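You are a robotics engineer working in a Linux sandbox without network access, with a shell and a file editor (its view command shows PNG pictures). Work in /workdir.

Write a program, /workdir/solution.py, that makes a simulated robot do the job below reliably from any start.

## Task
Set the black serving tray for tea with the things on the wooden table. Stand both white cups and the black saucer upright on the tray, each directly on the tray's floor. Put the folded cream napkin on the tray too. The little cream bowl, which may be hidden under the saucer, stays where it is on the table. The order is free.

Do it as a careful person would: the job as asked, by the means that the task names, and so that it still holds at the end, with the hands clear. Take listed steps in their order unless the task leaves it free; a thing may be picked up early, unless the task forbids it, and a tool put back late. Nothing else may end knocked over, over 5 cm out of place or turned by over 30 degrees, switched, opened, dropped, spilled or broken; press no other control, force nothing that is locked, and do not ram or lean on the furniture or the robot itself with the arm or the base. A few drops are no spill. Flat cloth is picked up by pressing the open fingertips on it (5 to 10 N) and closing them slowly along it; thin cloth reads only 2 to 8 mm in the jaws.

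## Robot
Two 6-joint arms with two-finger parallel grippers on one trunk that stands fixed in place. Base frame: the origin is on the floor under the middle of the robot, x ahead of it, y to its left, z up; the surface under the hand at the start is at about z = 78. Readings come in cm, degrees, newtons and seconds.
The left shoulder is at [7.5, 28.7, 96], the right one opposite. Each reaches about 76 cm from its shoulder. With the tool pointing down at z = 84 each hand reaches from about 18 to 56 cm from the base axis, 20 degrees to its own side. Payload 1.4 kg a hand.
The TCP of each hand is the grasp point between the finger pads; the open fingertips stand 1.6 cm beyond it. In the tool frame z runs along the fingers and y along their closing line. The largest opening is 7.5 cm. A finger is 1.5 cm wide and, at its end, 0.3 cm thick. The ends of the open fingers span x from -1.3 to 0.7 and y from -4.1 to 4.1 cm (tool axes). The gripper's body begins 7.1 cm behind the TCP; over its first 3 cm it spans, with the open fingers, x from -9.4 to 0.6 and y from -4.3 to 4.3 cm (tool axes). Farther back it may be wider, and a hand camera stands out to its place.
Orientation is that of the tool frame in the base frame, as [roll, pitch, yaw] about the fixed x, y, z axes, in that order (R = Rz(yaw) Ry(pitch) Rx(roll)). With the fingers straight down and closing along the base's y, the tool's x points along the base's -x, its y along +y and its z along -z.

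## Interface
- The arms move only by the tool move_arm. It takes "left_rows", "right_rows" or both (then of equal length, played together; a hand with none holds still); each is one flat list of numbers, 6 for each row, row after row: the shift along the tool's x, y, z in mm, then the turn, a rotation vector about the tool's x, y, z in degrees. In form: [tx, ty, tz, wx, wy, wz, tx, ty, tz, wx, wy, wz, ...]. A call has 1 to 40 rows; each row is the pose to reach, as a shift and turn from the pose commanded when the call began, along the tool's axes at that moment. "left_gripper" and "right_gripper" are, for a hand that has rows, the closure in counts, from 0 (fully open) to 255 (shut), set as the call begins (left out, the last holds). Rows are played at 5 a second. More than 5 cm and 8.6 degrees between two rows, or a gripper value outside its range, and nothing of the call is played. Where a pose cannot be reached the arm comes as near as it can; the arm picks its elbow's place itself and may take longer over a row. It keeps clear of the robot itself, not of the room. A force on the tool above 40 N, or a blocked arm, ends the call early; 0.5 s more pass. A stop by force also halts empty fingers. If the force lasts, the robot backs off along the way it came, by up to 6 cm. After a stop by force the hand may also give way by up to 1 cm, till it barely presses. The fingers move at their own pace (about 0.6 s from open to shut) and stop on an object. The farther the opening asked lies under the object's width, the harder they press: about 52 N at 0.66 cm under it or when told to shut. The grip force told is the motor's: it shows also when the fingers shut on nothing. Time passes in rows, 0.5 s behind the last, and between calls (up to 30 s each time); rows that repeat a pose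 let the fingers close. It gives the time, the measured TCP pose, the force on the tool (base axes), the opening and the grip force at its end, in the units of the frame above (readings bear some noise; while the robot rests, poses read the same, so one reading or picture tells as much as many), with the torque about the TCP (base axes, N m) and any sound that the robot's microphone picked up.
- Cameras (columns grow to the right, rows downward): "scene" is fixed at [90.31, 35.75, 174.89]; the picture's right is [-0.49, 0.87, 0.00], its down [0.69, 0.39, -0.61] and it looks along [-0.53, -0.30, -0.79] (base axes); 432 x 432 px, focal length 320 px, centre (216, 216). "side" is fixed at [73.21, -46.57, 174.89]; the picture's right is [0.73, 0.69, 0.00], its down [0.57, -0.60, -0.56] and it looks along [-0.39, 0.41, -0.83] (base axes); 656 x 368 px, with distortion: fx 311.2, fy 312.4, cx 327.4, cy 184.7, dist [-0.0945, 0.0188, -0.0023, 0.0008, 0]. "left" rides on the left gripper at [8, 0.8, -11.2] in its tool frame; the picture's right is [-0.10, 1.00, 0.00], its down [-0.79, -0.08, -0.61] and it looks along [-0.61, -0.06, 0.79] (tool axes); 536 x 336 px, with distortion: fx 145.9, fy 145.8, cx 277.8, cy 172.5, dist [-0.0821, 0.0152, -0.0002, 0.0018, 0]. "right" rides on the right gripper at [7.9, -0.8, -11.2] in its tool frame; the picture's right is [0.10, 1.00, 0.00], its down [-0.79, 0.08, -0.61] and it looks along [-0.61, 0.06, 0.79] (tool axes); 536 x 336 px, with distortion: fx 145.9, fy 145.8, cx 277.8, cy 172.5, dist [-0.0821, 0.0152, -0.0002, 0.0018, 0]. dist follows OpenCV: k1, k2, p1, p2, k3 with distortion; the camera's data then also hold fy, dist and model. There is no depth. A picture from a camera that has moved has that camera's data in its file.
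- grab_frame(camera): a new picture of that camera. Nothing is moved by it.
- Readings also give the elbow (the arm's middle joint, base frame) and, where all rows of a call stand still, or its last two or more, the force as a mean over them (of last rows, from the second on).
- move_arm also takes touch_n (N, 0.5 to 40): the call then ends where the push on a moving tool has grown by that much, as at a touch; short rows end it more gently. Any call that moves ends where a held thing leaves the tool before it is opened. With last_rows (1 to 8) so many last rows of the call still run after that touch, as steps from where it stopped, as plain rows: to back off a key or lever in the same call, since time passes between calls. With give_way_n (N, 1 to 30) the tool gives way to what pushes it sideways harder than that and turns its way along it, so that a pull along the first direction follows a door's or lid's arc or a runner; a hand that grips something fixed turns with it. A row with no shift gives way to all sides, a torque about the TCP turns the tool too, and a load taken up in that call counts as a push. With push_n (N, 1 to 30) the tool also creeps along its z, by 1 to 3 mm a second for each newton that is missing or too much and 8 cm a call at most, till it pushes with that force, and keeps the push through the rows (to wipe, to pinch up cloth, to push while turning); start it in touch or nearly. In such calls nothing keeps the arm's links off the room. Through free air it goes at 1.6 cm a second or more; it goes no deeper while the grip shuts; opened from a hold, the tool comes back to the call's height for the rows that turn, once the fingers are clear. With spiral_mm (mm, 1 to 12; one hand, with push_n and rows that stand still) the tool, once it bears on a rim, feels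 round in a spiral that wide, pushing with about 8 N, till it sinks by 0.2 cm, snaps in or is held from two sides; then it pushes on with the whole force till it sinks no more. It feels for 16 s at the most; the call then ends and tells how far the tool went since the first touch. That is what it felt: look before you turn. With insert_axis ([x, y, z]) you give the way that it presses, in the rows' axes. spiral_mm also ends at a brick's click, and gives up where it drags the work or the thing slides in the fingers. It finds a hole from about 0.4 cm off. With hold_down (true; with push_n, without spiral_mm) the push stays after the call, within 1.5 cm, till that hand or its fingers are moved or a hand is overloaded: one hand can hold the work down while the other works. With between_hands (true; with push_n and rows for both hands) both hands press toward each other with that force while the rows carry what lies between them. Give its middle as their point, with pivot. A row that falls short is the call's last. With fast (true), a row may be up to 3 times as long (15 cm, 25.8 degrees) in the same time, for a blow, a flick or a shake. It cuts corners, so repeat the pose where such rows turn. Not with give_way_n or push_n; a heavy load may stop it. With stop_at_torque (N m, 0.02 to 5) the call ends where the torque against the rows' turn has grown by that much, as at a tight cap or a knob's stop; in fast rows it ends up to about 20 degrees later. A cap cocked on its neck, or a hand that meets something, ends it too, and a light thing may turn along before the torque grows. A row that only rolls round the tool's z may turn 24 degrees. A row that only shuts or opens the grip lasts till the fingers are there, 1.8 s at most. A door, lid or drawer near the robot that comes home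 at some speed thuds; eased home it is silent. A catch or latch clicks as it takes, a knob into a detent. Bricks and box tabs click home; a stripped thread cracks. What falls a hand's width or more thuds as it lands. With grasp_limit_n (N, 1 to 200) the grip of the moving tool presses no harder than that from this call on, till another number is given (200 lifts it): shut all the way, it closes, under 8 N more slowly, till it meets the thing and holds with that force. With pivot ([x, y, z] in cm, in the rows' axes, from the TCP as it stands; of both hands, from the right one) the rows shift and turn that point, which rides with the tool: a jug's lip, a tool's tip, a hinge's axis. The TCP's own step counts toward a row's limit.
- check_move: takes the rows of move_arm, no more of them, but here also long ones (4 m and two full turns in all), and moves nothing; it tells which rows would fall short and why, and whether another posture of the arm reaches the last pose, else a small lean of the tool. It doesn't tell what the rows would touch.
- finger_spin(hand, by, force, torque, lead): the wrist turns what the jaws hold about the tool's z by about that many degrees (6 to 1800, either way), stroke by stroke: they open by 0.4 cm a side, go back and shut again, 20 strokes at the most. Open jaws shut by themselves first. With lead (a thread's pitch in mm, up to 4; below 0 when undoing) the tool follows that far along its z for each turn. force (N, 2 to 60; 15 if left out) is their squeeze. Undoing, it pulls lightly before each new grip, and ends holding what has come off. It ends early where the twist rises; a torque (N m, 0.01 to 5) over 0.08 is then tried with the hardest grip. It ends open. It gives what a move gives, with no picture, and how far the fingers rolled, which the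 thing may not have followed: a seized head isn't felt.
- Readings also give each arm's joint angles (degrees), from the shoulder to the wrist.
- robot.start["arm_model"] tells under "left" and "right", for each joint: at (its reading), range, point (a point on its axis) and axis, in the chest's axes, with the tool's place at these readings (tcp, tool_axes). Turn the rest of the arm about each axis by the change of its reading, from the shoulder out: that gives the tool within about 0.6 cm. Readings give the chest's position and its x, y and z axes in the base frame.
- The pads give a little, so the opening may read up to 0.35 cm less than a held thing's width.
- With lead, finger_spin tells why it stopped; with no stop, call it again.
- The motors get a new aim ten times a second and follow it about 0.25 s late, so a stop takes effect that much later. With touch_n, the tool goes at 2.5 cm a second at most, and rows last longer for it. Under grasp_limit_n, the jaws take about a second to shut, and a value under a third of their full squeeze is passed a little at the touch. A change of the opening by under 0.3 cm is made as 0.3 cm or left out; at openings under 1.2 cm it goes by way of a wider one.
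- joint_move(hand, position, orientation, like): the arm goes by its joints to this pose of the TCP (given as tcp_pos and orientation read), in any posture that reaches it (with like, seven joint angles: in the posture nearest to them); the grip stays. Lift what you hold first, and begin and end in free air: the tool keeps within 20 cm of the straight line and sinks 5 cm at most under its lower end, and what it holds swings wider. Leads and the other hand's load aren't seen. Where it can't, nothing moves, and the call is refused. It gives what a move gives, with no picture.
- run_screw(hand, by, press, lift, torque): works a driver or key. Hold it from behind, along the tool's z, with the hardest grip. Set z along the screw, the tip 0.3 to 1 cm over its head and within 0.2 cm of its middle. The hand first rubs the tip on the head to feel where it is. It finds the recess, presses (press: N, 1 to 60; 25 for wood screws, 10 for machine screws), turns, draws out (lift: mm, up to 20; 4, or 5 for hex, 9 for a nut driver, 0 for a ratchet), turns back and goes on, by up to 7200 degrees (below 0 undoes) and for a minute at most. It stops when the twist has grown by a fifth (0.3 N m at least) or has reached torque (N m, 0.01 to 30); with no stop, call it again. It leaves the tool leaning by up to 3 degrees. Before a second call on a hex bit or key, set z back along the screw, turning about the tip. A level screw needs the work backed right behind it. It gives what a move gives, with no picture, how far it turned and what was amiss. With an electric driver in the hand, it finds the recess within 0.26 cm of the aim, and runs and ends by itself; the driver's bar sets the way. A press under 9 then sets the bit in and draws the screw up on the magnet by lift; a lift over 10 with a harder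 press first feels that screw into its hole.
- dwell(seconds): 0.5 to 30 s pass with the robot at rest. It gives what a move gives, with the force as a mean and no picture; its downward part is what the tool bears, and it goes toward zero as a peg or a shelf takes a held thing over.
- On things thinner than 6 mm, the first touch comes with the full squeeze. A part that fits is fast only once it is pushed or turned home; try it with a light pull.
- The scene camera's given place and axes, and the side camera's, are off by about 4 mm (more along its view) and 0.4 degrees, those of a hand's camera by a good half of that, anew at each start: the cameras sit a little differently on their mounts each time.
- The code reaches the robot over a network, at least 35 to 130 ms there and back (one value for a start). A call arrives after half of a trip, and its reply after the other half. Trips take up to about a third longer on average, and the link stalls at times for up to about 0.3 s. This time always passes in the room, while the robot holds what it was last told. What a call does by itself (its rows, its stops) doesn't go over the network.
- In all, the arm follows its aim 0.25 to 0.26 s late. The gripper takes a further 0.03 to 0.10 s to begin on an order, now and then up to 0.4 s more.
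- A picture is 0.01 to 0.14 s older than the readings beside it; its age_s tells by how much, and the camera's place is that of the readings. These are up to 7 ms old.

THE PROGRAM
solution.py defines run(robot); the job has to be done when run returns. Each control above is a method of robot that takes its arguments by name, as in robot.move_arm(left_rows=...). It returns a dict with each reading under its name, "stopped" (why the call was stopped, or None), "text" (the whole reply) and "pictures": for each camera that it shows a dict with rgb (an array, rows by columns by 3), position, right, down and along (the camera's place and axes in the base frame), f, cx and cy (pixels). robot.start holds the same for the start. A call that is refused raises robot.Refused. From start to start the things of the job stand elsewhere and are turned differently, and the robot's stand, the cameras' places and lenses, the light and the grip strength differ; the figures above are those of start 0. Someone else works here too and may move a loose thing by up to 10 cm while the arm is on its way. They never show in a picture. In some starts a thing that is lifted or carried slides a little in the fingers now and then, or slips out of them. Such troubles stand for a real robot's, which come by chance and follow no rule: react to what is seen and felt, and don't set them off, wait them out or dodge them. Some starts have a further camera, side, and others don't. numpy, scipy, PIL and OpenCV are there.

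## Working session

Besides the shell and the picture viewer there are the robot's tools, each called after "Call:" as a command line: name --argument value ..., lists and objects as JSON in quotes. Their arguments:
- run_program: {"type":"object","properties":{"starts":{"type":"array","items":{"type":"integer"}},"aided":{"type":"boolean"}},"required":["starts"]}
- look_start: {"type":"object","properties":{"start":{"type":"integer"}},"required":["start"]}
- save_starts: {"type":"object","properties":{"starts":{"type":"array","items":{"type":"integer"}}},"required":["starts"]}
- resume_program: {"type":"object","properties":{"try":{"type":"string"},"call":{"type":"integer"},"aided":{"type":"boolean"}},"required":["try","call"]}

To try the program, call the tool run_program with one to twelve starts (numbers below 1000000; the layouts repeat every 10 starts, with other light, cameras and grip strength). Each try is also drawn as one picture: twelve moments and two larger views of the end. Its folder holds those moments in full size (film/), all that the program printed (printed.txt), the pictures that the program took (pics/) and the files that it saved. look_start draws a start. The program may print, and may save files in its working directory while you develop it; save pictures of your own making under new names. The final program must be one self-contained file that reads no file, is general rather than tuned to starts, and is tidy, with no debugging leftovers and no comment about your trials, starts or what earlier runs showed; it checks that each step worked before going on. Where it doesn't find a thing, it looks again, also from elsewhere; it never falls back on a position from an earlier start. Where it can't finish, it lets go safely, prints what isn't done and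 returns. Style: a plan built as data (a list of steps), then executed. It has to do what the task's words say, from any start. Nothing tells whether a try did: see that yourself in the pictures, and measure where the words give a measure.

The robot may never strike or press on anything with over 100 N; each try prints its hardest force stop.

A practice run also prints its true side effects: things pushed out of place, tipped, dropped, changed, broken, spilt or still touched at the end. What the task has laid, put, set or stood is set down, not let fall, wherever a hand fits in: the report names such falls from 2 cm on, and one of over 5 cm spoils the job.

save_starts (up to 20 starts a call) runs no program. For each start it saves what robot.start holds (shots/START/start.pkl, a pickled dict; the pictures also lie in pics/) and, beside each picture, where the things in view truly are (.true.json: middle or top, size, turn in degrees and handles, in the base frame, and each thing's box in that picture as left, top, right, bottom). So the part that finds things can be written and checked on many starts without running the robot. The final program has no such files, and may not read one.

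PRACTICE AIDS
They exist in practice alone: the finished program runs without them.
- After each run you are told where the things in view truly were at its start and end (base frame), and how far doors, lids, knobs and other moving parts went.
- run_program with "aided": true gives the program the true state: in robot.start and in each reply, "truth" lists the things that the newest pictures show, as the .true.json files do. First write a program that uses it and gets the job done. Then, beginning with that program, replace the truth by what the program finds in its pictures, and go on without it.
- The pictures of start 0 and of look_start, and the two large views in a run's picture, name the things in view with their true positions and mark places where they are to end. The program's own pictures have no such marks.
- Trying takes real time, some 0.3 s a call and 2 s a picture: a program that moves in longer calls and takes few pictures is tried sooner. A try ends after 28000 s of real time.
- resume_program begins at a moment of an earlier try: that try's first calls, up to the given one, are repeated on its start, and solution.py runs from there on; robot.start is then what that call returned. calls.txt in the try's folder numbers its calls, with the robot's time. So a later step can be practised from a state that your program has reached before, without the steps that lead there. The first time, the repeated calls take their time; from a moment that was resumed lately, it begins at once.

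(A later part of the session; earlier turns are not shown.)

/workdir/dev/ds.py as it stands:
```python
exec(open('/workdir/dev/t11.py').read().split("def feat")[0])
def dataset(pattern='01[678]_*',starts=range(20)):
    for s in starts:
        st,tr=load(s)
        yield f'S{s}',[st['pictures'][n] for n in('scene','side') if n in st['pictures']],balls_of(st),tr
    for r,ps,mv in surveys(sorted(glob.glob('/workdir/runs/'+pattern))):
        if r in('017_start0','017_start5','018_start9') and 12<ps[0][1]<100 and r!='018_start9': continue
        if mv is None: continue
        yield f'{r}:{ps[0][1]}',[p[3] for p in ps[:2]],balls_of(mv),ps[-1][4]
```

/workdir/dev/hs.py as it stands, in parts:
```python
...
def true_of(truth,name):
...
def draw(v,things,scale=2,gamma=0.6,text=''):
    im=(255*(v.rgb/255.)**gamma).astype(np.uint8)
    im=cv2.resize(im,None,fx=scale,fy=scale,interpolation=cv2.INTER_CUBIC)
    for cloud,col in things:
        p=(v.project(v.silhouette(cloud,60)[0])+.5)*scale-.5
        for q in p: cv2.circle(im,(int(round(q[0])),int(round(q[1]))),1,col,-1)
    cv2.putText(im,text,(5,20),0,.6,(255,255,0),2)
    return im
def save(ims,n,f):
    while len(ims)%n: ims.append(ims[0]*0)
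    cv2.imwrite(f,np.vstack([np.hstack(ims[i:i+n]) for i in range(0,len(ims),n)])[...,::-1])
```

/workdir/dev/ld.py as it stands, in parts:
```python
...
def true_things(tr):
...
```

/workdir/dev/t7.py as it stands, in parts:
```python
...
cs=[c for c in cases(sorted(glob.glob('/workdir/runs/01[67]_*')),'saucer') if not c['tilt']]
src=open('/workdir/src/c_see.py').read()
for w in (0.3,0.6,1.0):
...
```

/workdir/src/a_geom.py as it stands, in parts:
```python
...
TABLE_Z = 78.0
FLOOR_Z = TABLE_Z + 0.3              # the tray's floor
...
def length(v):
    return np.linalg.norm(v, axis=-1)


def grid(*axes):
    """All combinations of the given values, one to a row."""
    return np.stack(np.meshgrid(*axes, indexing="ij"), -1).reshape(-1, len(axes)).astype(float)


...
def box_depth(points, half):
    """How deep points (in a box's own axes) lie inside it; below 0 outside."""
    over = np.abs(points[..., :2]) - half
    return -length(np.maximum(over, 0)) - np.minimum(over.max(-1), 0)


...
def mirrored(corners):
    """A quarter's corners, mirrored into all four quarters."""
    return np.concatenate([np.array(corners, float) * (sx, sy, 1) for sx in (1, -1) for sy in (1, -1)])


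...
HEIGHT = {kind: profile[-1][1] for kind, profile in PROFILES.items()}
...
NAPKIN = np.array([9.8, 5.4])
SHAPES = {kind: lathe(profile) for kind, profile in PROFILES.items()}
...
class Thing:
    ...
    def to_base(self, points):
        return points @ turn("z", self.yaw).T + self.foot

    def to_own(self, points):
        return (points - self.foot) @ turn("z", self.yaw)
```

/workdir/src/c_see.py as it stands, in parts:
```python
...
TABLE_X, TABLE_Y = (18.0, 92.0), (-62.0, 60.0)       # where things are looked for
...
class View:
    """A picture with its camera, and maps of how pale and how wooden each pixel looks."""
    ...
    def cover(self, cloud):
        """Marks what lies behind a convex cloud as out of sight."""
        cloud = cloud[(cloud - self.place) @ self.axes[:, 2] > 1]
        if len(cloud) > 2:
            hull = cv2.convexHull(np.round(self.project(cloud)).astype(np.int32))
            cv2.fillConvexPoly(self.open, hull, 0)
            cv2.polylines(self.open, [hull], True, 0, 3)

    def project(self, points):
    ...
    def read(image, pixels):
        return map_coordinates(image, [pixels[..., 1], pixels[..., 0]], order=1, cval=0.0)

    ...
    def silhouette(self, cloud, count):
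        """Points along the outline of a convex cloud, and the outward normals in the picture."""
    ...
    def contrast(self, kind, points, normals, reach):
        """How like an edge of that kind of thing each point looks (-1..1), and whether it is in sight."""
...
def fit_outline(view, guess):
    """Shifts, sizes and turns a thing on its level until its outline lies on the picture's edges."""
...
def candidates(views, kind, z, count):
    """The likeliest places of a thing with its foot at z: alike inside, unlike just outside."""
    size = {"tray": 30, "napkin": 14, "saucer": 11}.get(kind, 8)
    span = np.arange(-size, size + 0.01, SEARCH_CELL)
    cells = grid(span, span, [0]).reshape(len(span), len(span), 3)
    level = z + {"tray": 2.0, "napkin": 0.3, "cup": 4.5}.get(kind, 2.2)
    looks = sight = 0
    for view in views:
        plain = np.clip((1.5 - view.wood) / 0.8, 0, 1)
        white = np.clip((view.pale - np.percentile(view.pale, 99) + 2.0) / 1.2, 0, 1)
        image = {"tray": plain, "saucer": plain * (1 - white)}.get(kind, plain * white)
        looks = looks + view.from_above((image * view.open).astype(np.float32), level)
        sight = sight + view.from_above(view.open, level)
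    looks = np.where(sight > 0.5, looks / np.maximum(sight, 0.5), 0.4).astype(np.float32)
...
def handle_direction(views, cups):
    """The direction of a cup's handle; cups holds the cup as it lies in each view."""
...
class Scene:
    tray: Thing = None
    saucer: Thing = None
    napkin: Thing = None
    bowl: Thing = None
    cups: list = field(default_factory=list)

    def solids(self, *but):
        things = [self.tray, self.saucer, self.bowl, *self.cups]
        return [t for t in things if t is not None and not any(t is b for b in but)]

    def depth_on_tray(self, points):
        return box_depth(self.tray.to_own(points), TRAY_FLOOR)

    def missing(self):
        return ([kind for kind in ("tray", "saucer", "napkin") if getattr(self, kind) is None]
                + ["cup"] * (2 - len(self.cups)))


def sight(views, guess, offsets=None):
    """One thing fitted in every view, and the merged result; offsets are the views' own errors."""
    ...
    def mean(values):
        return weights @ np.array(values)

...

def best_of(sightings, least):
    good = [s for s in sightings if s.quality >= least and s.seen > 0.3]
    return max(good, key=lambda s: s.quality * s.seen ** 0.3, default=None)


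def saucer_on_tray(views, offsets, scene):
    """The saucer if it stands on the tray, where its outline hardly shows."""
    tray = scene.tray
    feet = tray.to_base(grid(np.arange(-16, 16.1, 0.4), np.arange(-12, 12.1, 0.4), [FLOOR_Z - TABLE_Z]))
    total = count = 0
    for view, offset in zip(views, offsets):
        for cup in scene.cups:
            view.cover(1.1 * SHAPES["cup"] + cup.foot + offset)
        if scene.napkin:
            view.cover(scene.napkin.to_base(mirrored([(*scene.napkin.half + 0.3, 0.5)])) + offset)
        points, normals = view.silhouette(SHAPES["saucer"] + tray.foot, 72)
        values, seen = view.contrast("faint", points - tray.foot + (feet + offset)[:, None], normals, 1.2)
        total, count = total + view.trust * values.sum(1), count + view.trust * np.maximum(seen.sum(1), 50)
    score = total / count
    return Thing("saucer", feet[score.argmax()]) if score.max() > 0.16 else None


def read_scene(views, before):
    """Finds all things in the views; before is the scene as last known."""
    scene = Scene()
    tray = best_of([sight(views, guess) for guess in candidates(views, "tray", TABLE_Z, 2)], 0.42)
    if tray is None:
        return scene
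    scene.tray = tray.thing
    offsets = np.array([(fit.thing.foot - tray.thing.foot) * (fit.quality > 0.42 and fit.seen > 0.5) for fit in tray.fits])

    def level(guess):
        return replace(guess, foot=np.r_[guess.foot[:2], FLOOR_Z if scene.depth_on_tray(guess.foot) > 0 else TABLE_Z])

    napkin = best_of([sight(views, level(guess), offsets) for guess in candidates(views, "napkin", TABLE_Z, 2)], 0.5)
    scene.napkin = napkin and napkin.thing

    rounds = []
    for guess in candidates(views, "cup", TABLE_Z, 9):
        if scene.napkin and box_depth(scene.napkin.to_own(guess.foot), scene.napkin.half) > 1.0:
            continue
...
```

View /workdir/pics/m1.png

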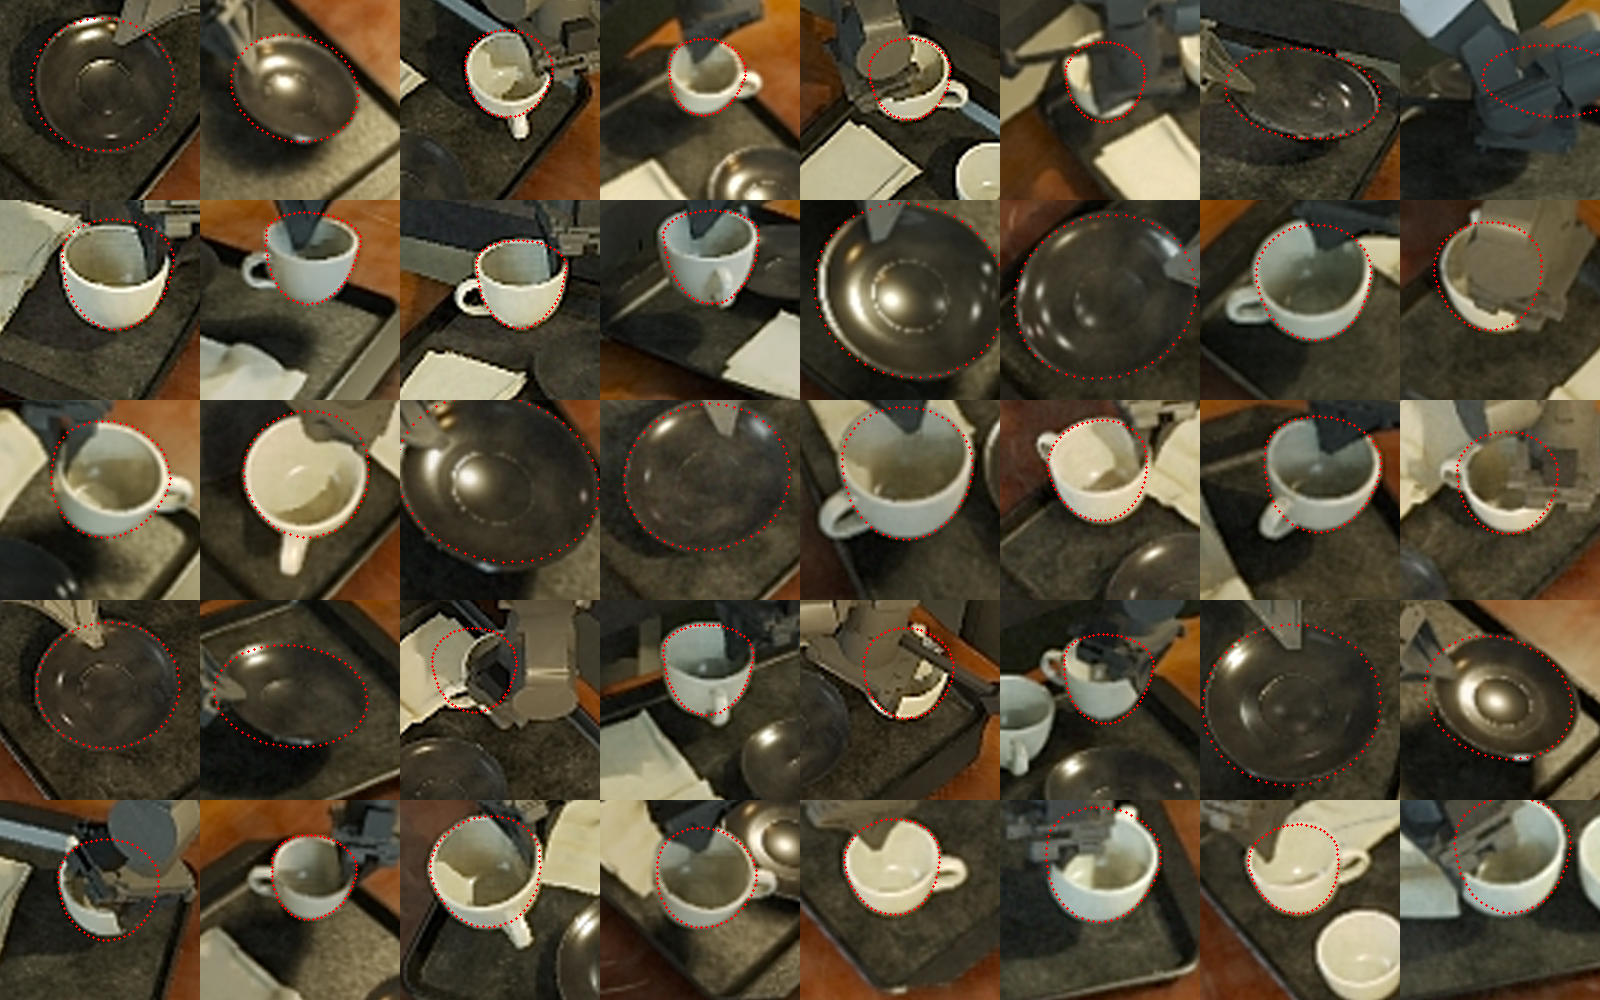

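```bash
cd /workdir; python3 - <<'E'
s=open('src/c_see.py').read()
old=s[s.index("def best_of(sightings"):]
new='''def best_of(sightings, least):
    good = [s for s in sightings if s.quality >= least and s.seen > 0.4]
    return max(good, key=lambda s: s.quality * s.seen ** 0.3, default=None)


def outline_scores(view, kind, feet):
    """How well a dish's outline shows against the tray with its foot at each of these places."""
    middle = feet.mean(0)
    points, normals = view.silhouette(SHAPES[kind] + middle, 72)
    look, reach = ("faint", 1.2) if kind == "saucer" else (kind, 1.6)
    values, seen = view.contrast(look, points - middle + feet[:, None], normals, reach)
    return values.sum(1) / np.maximum(seen.sum(1), 50 if kind == "saucer" else 36)


def held_error(views, offsets, kind, foot):
    """How far from foot the fixed cameras see the dish that a hand holds over the tray."""
    steps = np.arange(-3.9, 4.0, 0.3)
    shifts = grid(steps, steps, [0])
    total, weight = np.zeros(3), 0.03
    for view, offset in zip(views, offsets):
        scores = outline_scores(view, kind, foot + offset + shifts) / (0.4 if kind == "saucer" else 1)
        trust = max(scores.max() - 0.42, 0)
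        total, weight = total + trust * shifts[scores.argmax()], weight + trust
    return total / weight


def saucer_on_tray(views, scene):
    """The saucer if it stands on the tray, where its outline hardly shows."""
    feet = scene.tray.to_base(grid(np.arange(-16, 16.1, 0.4), np.arange(-12, 12.1, 0.4), [FLOOR_Z - TABLE_Z]))
    scores = []
    for view, offset in zip(views, scene.offsets):
        for cup in scene.cups:
            view.cover(1.1 * SHAPES["cup"] + cup.foot + offset)
        if scene.napkin:
            view.cover(scene.napkin.to_base(mirrored([(*scene.napkin.half + 0.3, 0.5)])) + offset)
        scores.append(outline_scores(view, "saucer", feet + offset))
    score = np.average(scores, axis=0, weights=[view.trust for view in views])
    return Thing("saucer", feet[score.argmax()]) if score.max() > 0.16 else None


def round_things(views, scene, before):
    """The sightings of cups and of the bowl, best first."""
    guesses = []
    for guess in before.cups + [g for view in views for g in candidates([view], "cup", TABLE_Z, 7)]:
        on_napkin = scene.napkin and box_depth(scene.napkin.to_own(guess.foot), scene.napkin.half) > 2.5
        if not on_napkin and all(length(guess.foot - other.foot) > 2.5 for other in guesses):
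            guesses.append(scene.resting(guess))
    found = []
    for guess in guesses:
        cup = best_of([sight(views, guess, scene.offsets)], 0.4)
        cup = cup and best_of([sight(views, scene.resting(cup.thing), scene.offsets)], 0.55)
        if scene.depth_on_tray(guess.foot) < 0:
            bowl = best_of([sight(views, replace(guess, kind="bowl"), scene.offsets)], 0.68)
            former = before.bowl and bowl and length(bowl.thing.foot - before.bowl.foot) < 4
            if bowl and (cup is None or former or bowl.quality > cup.quality + 0.03):
                cup = bowl
        found += [cup] if cup else []
    kept = []
    for sighting in sorted(found, key=lambda s: -s.quality * s.seen ** 0.3):
        if all(length(sighting.thing.foot - other.thing.foot) > 6.5 for other in kept):
            kept.append(sighting)
    return kept


def read_scene(views, before):
    """Finds all things in the views; before is the scene as last known."""
    tray = best_of([sight(views, guess) for guess in candidates(views, "tray", TABLE_Z, 2)], 0.42)
    if tray is None:
        return Scene()
    scene = Scene(tray.thing, np.array([(fit.thing.foot - tray.thing.foot) * (fit.quality > 0.42 and fit.seen > 0.5)
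                                        for fit in tray.fits]))
    guesses = candidates(views, "napkin", TABLE_Z, 2) + ([before.napkin] if before.napkin else [])
    napkin = best_of([sight(views, scene.resting(guess), scene.offsets) for guess in guesses], 0.5)
    scene.napkin = napkin and napkin.thing

    rounds = round_things(views, scene, before)
    scene.bowl = next((s.thing for s in rounds if s.thing.kind == "bowl"), None)
    for cup in [s for s in rounds if s.thing.kind == "cup"][:2]:
        scene.cups.append(replace(cup.thing, yaw=handle_direction(views, [fit.thing for fit in cup.fits])))

    z = TABLE_Z + (HEIGHT["bowl"] if scene.bowl is None else 0)
    saucer = best_of([sight(views, guess, scene.offsets) for guess in candidates(views, "saucer", z, 3)], 0.58)
    if saucer:
        scene.saucer = saucer.thing
        scene.bowl = scene.bowl or Thing("bowl", np.r_[saucer.thing.foot[:2], TABLE_Z])
    else:
        scene.saucer = saucer_on_tray(views, scene)
    return scene
'''
s=s.replace(old,new)
s=s.replace('''    tray: Thing = None
    saucer: Thing = None''','''    tray: Thing = None
    offsets: np.ndarray = None       # how far from there each camera sees the tray
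    saucer: Thing = None''')
s=s.replace('''    def missing(self):''','''    def resting(self, thing):
        """The thing at the height of what lies under it."""
        return replace(thing, foot=np.r_[thing.foot[:2], FLOOR_Z if self.depth_on_tray(thing.foot) > 0 else TABLE_Z])

    def missing(self):''')
open('src/c_see.py','w').write(s)
E
cat > dev/t22.py <<'E'
exec(open('/workdir/dev/ds.py').read())
import multiprocessing as mp
def job(a):
    name,pics,balls,tr=a; out=[]
    for k in (1,2):
        views=[View(p,balls) for p in pics[:k]]
        b=true_of(tr,'tasting bowl'); before=Scene()
        if ':' in name and int(name.split(':')[1])>5 and b: before.bowl=Thing('bowl',b[0])
        t0=time.time(); sc=read_scene(views,before); t0=time.time()-t0
        if sc.tray is None: out.append(f'{name} {k} NO TRAY'); continue
        off=(sc.tray.foot-true_of(tr,'serving tray')[0])*(1,1,0); bad=''
        def chk(n,ths,tol):
            t=true_of(tr,n)
            e=min([(th.foot-t[0]-off) for th in ths if th] or [np.full(3,99.)],key=length)
            return f' {n} {e} tilt {t[2]}' if length(e)>tol else ''
        bad=chk('saucer',[sc.saucer],1.5)+chk('napkin',[sc.napkin],2)+chk('large cup',sc.cups,1.5)+chk('small cup',sc.cups,1.5)+(chk('tasting bowl',[sc.bowl],2.5) if b else '')
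        if bad or length(off)>2: out.append(f'{name} {k} off {off[:2]} {t0:.1f}s'+bad)
    return out
if __name__=='__main__':
    D=list(dataset(*( [sys.argv[1],[]] if len(sys.argv)>1 else []))); print(len(D))
    with mp.Pool(2) as p: print(*sum(p.map(job,D),[]),sep='\n')
E
export OMP_NUM_THREADS=1 OPENBLAS_NUM_THREADS=1; time python3 dev/t22.py
```

```text
111
S14 1 off [2.19 0.7 ] 0.6s
017_start1:98 1 off [0.05 0.24] 0.8s large cup [13.6 44.9 -0.3] tilt 0
017_start1:117 1 off [-0.02  0.26] 0.7s large cup [99. 99. 99.] tilt 0 small cup [99. 99. 99.] tilt 0
017_start3:85 2 off [ 0.16 -0.09] 2.0s napkin [-4.35 30.81 -0.  ] tilt 0
017_start3:99 2 off [ 0.16 -0.1 ] 2.0s napkin [-4.43 30.8   0.  ] tilt 0
017_start3:118 1 off [0.12 0.06] 0.7s napkin [1.76 1.14 0.3 ] tilt 0
017_start3:137 1 off [0.11 0.06] 0.7s napkin [1.75 1.15 0.3 ] tilt 0
017_start4:132 1 off [1.07 0.21] 0.7s napkin [-2.12  0.4   0.3 ] tilt 0
017_start5:112 1 off [ 0.85 -0.77] 0.6s saucer [0.88 0.73 1.75] tilt 18 tasting bowl [ 2.28 -6.17 -0.9 ] tilt 26
017_start5:112 2 off [ 0.27 -0.42] 1.8s saucer [99. 99. 99.] tilt 18 tasting bowl [99. 99. 99.] tilt 26
017_start5:144 1 off [ 0.83 -0.7 ] 0.8s saucer [99. 99. 99.] tilt 18 tasting bowl [99. 99. 99.] tilt 26
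017_start5:144 2 off [ 0.27 -0.4 ] 1.8s saucer [99. 99. 99.] tilt 18 tasting bowl [99. 99. 99.] tilt 26
017_start5:158 1 off [ 0.83 -0.7 ] 0.7s saucer [0.89 0.72 1.75] tilt 18 tasting bowl [ 2.29 -6.18 -0.9 ] tilt 26
017_start5:158 2 off [ 0.29 -0.4 ] 1.7s saucer [0.86 2.49 1.75] tilt 18 tasting bowl [ 2.26 -4.41 -0.9 ] tilt 26
017_start5:176 1 off [ 0.82 -0.7 ] 0.8s saucer [ 0.52 38.48 -0.95] tilt 18 large cup [-3.68 39.57 -0.3 ] tilt 0 tasting bowl [99. 99. 99.] tilt 26
017_start5:176 2 off [ 0.31 -0.42] 1.5s saucer [0.88 2.53 1.75] tilt 18 tasting bowl [ 2.28 -4.37 -0.9 ] tilt 26
017_start5:197 1 off [ 0.83 -0.65] 0.8s saucer [99. 99. 99.] tilt 18 large cup [-3.03 18.47  0.  ] tilt 0 tasting bowl [99. 99. 99.] tilt 26
017_start5:197 2 off [ 0.28 -0.37] 1.7s saucer [99. 99. 99.] tilt 18 tasting bowl [99. 99. 99.] tilt 26
017_start5:211 1 off [ 0.77 -0.65] 0.7s saucer [0.96 0.67 1.75] tilt 18 large cup [-2.97 18.47  0.  ] tilt 0 tasting bowl [ 2.36 -6.23 -0.9 ] tilt 26
017_start5:211 2 off [ 0.27 -0.36] 1.8s saucer [99. 99. 99.] tilt 18 tasting bowl [99. 99. 99.] tilt 26
018_start14:3 1 off [2.28 0.75] 0.7s
018_start14:26 1 off [2.17 0.73] 0.8s
018_start14:37 1 off [2.2  0.75] 0.8s
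018_start14:72 1 off [2.2  0.79] 0.8s
018_start14:94 1 off [2.21 0.78] 0.8s
018_start14:113 1 off [2.18 0.75] 0.7s
018_start5:88 1 off [ 0.82 -0.69] 0.8s large cup [ 7.92 37.67 -0.3 ] tilt 0
018_start5:110 1 off [ 0.81 -0.64] 0.7s large cup [17.44 16.12  0.  ] tilt 0
018_start6:105 1 off [ 0.66 -0.58] 0.8s large cup [-25.62  37.09  -0.3 ] tilt 0
018_start6:124 1 off [ 0.7 -0.6] 0.8s large cup [-15.58  15.93   0.  ] tilt 0
018_start9:141 1 off [ 0.31 -0.67] 0.6s large cup [-2.96 10.3   0.  ] tilt 0
real	2m17.608s
user	4m29.055s
sys	0m1.775s
```

```bash
cd /workdir; cat > dev/t19.py <<'E'
exec(open('/workdir/dev/ds.py').read())
ims=[]
want={'017_start1:117':[0],'017_start3:85':[0,1],'018_start5:110':[0],'018_start6:124':[0],'017_start4:132':[0]}
for name,pics,balls,tr in dataset('01[78]_start[13456]',[]):
    if name not in want: continue
    views=[View(p,balls) for p in pics]
    for i in want[name]:
        v=views[i]; things=[]; txt=name
        for n in('large cup','small cup'):
            f=fit_outline(v,Thing('cup',true_of(tr,n)[0])); things.append((SHAPES['cup']+f.thing.foot,(255,0,0))); txt+=' %.2f'%f.quality
        f=fit_outline(v,true_things(tr)['napkin']); things.append((f.thing.to_base(SHAPES['napkin']*np.r_[f.thing.half/NAPKIN,1]),(0,0,255))); txt+=' n%.2f'%f.quality
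        print(txt,[str(g.foot) for g in candidates(views,'napkin',78,2)])
        im=draw(v,things,scale=4,gamma=0.8)
        m=(v.project(true_of(tr,'serving tray')[0])*4).astype(int)
        ims.append(im[m[1]-260:m[1]+260,m[0]-270:m[0]+270])
save(ims,3,'/workdir/pics/m1.png')
E
python3 dev/t19.py
```

```text
017_start1:117 0.79 0.75 n0.65 ['[ 45.  -10.5  78. ]', '[ 46.5 -17.5  78. ]']
017_start3:85 0.78 0.80 n0.68 ['[46.   2.5 78. ]', '[41.5 31.  78. ]']
017_start3:85 0.74 0.76 n0.66 ['[46.   2.5 78. ]', '[41.5 31.  78. ]']
017_start4:132 0.78 0.71 n0.69 ['[35. 15. 78.]', '[42.  14.5 78. ]']
018_start5:110 0.73 0.75 n0.77 ['[45.5  1.5 78. ]', '[52.5  2.5 78. ]']
018_start6:124 0.63 0.79 n0.65 ['[50.  -2.5 78. ]', '[45.5  3.  78. ]']
```

View /workdir/pics/m1.png

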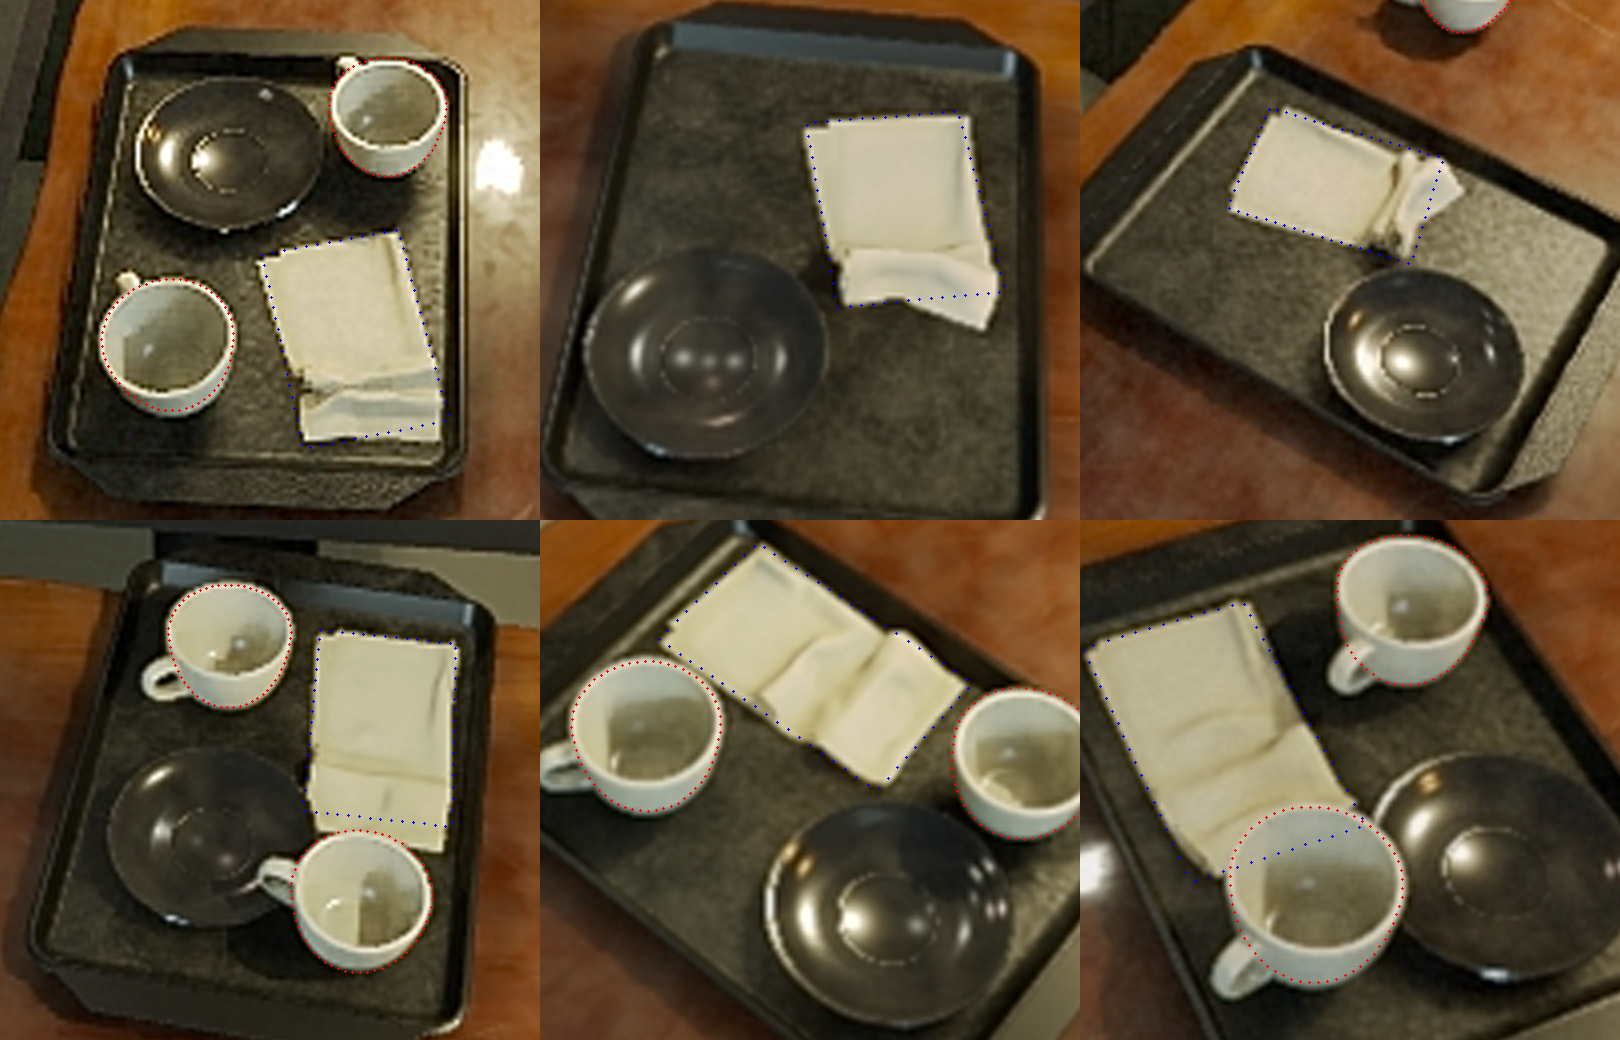

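```bash
cd /workdir; cat > dev/t19.py <<'E'
exec(open('/workdir/dev/ds.py').read())
ims=[]
for name,pics,balls,tr in dataset('017_start3',[]):
    if name!='017_start3:85': continue
    views=[View(p,balls) for p in pics]
    ss=[sight(views,g) for g in candidates(views,'napkin',78,2)]
    for s in ss: print(s.thing,s.quality,[(f.quality,f.seen) for f in s.fits])
    for i,v in enumerate(views):
        im=draw(v,[(s.fits[i].thing.to_base(SHAPES['napkin']*np.r_[s.fits[i].thing.half/NAPKIN,1]),(0,0,255)) for s in ss],scale=2,gamma=0.8)
        ims.append(im[:730,:860])
save(ims,2,'/workdir/pics/m1.png')
E
python3 dev/t19.py
```

```text
Thing(kind='napkin', foot=array([45.15,  2.17, 78.  ]), yaw=np.float64(14.587023258313815), half=array([7.87, 5.78]), lean=array([[1., 0., 0.],
       [0., 1., 0.],
       [0., 0., 1.]])) 0.6700312305939663 [(np.float64(0.6810116767883301), np.float64(1.0)), (np.float64(0.6575634138924735), np.float64(1.0))]
Thing(kind='napkin', foot=array([42.23, 31.99, 78.  ]), yaw=np.float64(82.23880776534891), half=array([6.89, 5.09]), lean=array([[1., 0., 0.],
       [0., 1., 0.],
       [0., 0., 1.]])) 0.7189748606738949 [(np.float64(0.41737304415021625), np.float64(1.0)), (np.float64(0.7403978620256696), np.float64(1.0))]
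```

View /workdir/pics/m1.png

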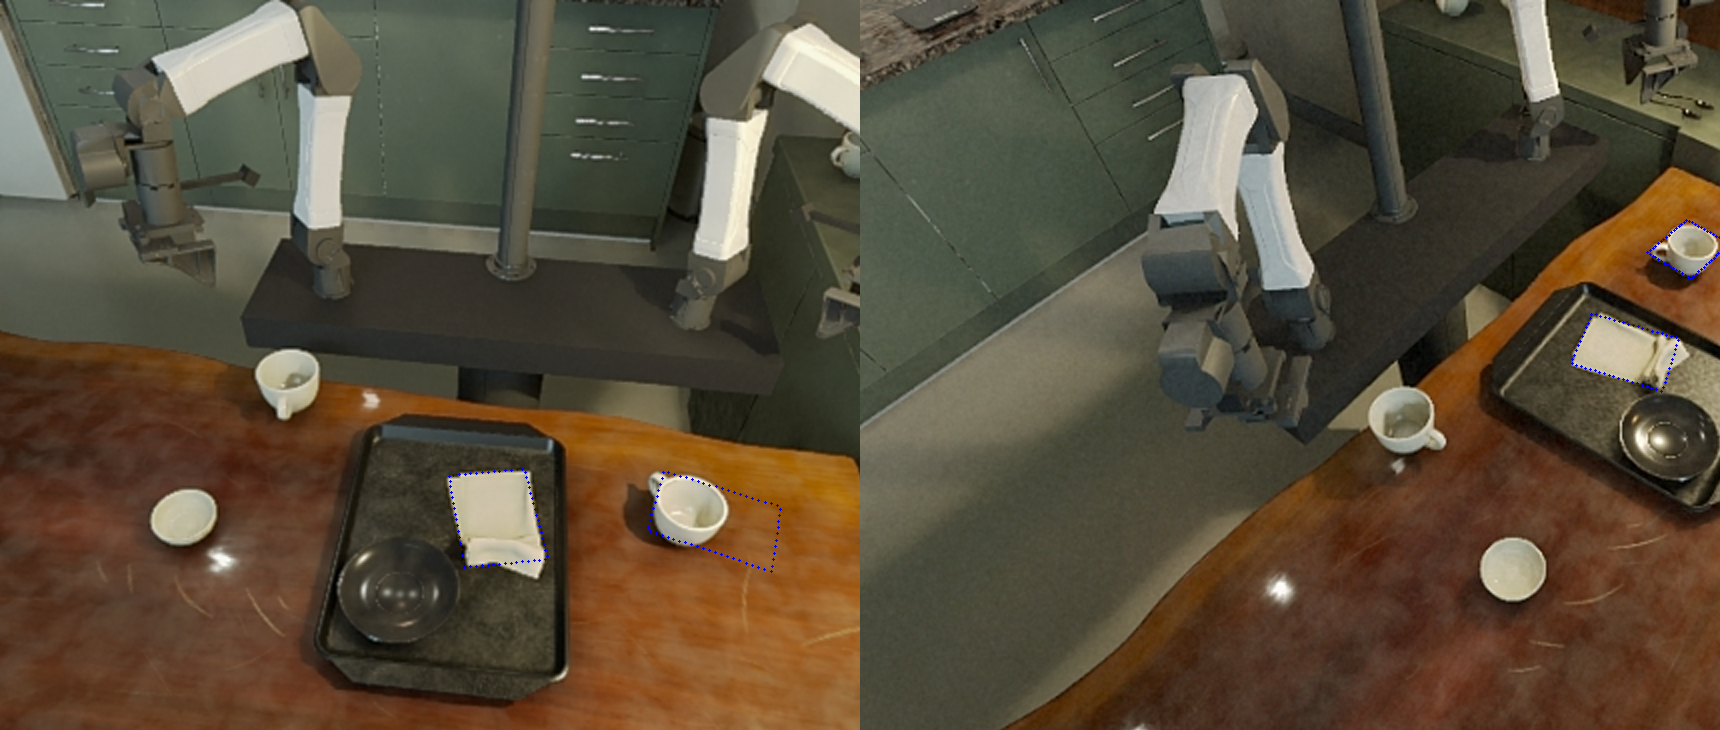

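```bash
cd /workdir; python3 - <<'E'
s=open('src/c_see.py').read()
old=s[s.index("def outline_scores(view"):]
new='''def outline_scores(view, kind, feet, reach):
    """How well a dish's outline shows with its foot at each of these places, which lie close together."""
    middle = feet.mean(0)
    points, normals = view.silhouette(SHAPES[kind] + middle, 72)
    values, seen = view.contrast("faint" if kind == "saucer" else kind, points - middle + feet[:, None], normals, reach)
    return values.sum(1) / np.maximum(seen.sum(1), 50 if kind == "saucer" else 36)


def held_error(views, offsets, kind, foot):
    """How far from foot the fixed cameras see the dish that a hand holds over the tray."""
    steps = np.arange(-3.9, 4.0, 0.3)
    shifts = grid(steps, steps, [0])
    total, weight = np.zeros(3), 0.03
    for view, offset in zip(views, offsets):
        scores = outline_scores(view, kind, foot + offset + shifts, 1.3) / (0.4 if kind == "saucer" else 1)
        trust = max(scores.max() - 0.42, 0)
        total, weight = total + trust * shifts[scores.argmax()], weight + trust
    return total / weight


def saucer_on_tray(views, scene):
    """The saucer if it stands on the tray, where its outline hardly shows."""
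    feet = scene.tray.to_base(grid(np.arange(-16, 16.1, 0.4), np.arange(-12, 12.1, 0.4), [FLOOR_Z - TABLE_Z]))
    scores = [outline_scores(view, "saucer", feet + offset, 1.2) for view, offset in zip(views, scene.offsets)]
    score = np.average(scores, axis=0, weights=[view.trust for view in views])
    return Thing("saucer", feet[score.argmax()]) if score.max() > 0.16 else None


def cup_candidates(view, count):
    """The places on the table where a cup's outline shows best."""
    feet = grid(np.arange(*TABLE_X), np.arange(*TABLE_Y), [TABLE_Z])
    blocks = (feet[:, :2] // 20) @ (1, 100)
    scores = np.zeros(len(feet))
    for block in np.unique(blocks):
        scores[blocks == block] = outline_scores(view, "cup", feet[blocks == block], 2.5)
    found = []
    while len(found) < count and scores.max() > 0.3:
        found.append(Thing("cup", feet[scores.argmax()]))
        scores[length(feet - found[-1].foot) < 5] = 0
    return found


def round_things(views, scene, before):
    """The sightings of cups and of the bowl, best first."""
    guesses = []
    for guess in (before.cups + [cup for view in views for cup in cup_candidates(view, 4)]
                  + candidates(views, "bowl", TABLE_Z, 4)):
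        if all(length(guess.foot - other.foot) > 2.5 for other in guesses):
            guesses.append(scene.resting(replace(guess, kind="cup")))
    found = []
    for guess in guesses:
        cup = best_of([sight(views, guess, scene.offsets)], 0.4)
        cup = cup and best_of([sight(views, scene.resting(cup.thing), scene.offsets)], 0.48)
        if scene.depth_on_tray(guess.foot) < 0:
            bowl = best_of([sight(views, replace(guess, kind="bowl"), scene.offsets)], 0.68)
            former = before.bowl and bowl and length(bowl.thing.foot - before.bowl.foot) < 4
            if bowl and (cup is None or former or bowl.quality > cup.quality + 0.03):
                cup = bowl
        found += [cup] if cup else []
    kept = []
    for sighting in sorted(found, key=lambda s: (s.thing.kind == "cup", -s.quality * s.seen ** 0.3)):
        if all(length(sighting.thing.foot - other.thing.foot) > 6.5 for other in kept):
            sighting.thing.yaw = handle_direction(views, [fit.thing for fit in sighting.fits])
            kept.append(sighting)
    return kept


def read_scene(views, before):
    """Finds all things in the views, masking each once it is sure; before is the scene as last known."""
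    tray = best_of([sight(views, guess) for guess in candidates(views, "tray", TABLE_Z, 2)], 0.42)
    if tray is None:
        return Scene()
    scene = Scene(tray.thing, np.array([(fit.thing.foot - tray.thing.foot) * (fit.quality > 0.42 and fit.seen > 0.5)
                                        for fit in tray.fits]))

    def mask(cloud):
        for view, offset in zip(views, scene.offsets):
            view.cover(cloud + offset)

    rounds = round_things(views, scene, before)
    scene.bowl = next((s.thing for s in rounds if s.thing.kind == "bowl"), None)
    cups = [s for s in rounds if s.thing.kind == "cup"]
    scene.cups = [s.thing for s in cups if s.quality > 0.62][:2]
    for thing in scene.solids(scene.tray):
        mask(1.1 * SHAPES[thing.kind] + thing.foot)

    guesses = candidates(views, "napkin", TABLE_Z, 2) + ([before.napkin] if before.napkin else [])
    napkin = best_of([sight(views, scene.resting(guess), scene.offsets) for guess in guesses], 0.5)
    if napkin:
        scene.napkin = napkin.thing
        mask(scene.napkin.to_base(mirrored([(*scene.napkin.half + 0.3, 0.5)])))
        cups = [s for s in cups if box_depth(scene.napkin.to_own(s.thing.foot), scene.napkin.half) < 1.0]
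    scene.cups = (scene.cups + [s.thing for s in cups if s.quality <= 0.62])[:2]

    z = TABLE_Z + (HEIGHT["bowl"] if scene.bowl is None else 0)
    saucer = best_of([sight(views, guess, scene.offsets) for guess in candidates(views, "saucer", z, 3)], 0.58)
    if saucer:
        scene.saucer = saucer.thing
        scene.bowl = scene.bowl or Thing("bowl", np.r_[saucer.thing.foot[:2], TABLE_Z])
    else:
        scene.saucer = saucer_on_tray(views, scene)
    return scene
'''
s=s.replace(old,new)
s=s.replace('''    size = {"tray": 30, "napkin": 14, "saucer": 11}.get(kind, 8)''','''    size = {"tray": 30, "napkin": 14, "saucer": 11, "bowl": 8}[kind]''')
s=s.replace('''level = z + {"tray": 2.0, "napkin": 0.3, "cup": 4.5}.get(kind, 2.2)''','''level = z + (0.3 if kind == "napkin" else 2.1)''')
open('src/c_see.py','w').write(s)
E
export OMP_NUM_THREADS=1 OPENBLAS_NUM_THREADS=1; time python3 dev/t22.py | grep -v "017_start5\|start14"
```

```text
111
S5 2 off [ 0.26 -0.43] 1.7s saucer [-0.96 -1.09 -3.  ] tilt 0 small cup [-19.21 -55.21   0.  ] tilt 0 tasting bowl [-1.55 66.37  0.  ] tilt 0
S14 1 off [2.19 0.7 ] 0.9s
016_start2:98 1 off [0.36 0.39] 0.8s saucer [-23.68   7.53  -0.3 ] tilt 0
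016_start2:117 2 off [0.23 0.3 ] 1.5s saucer [-24.64   6.37  -0.3 ] tilt 0
017_start4:132 1 off [1.07 0.21] 1.0s napkin [-2.38  0.39  0.3 ] tilt 0
018_start5:3 2 off [ 0.27 -0.41] 2.0s saucer [-0.96 -1.15 -3.  ] tilt 0 small cup [-19.23 -55.23   0.  ] tilt 0 tasting bowl [-1.56 66.34  0.  ] tilt 0
018_start7:117 1 off [-0.84  0.06] 0.9s saucer [-14.5  -19.02  -0.3 ] tilt 0
real	2m36.477s
user	5m5.792s
sys	0m1.982s
```

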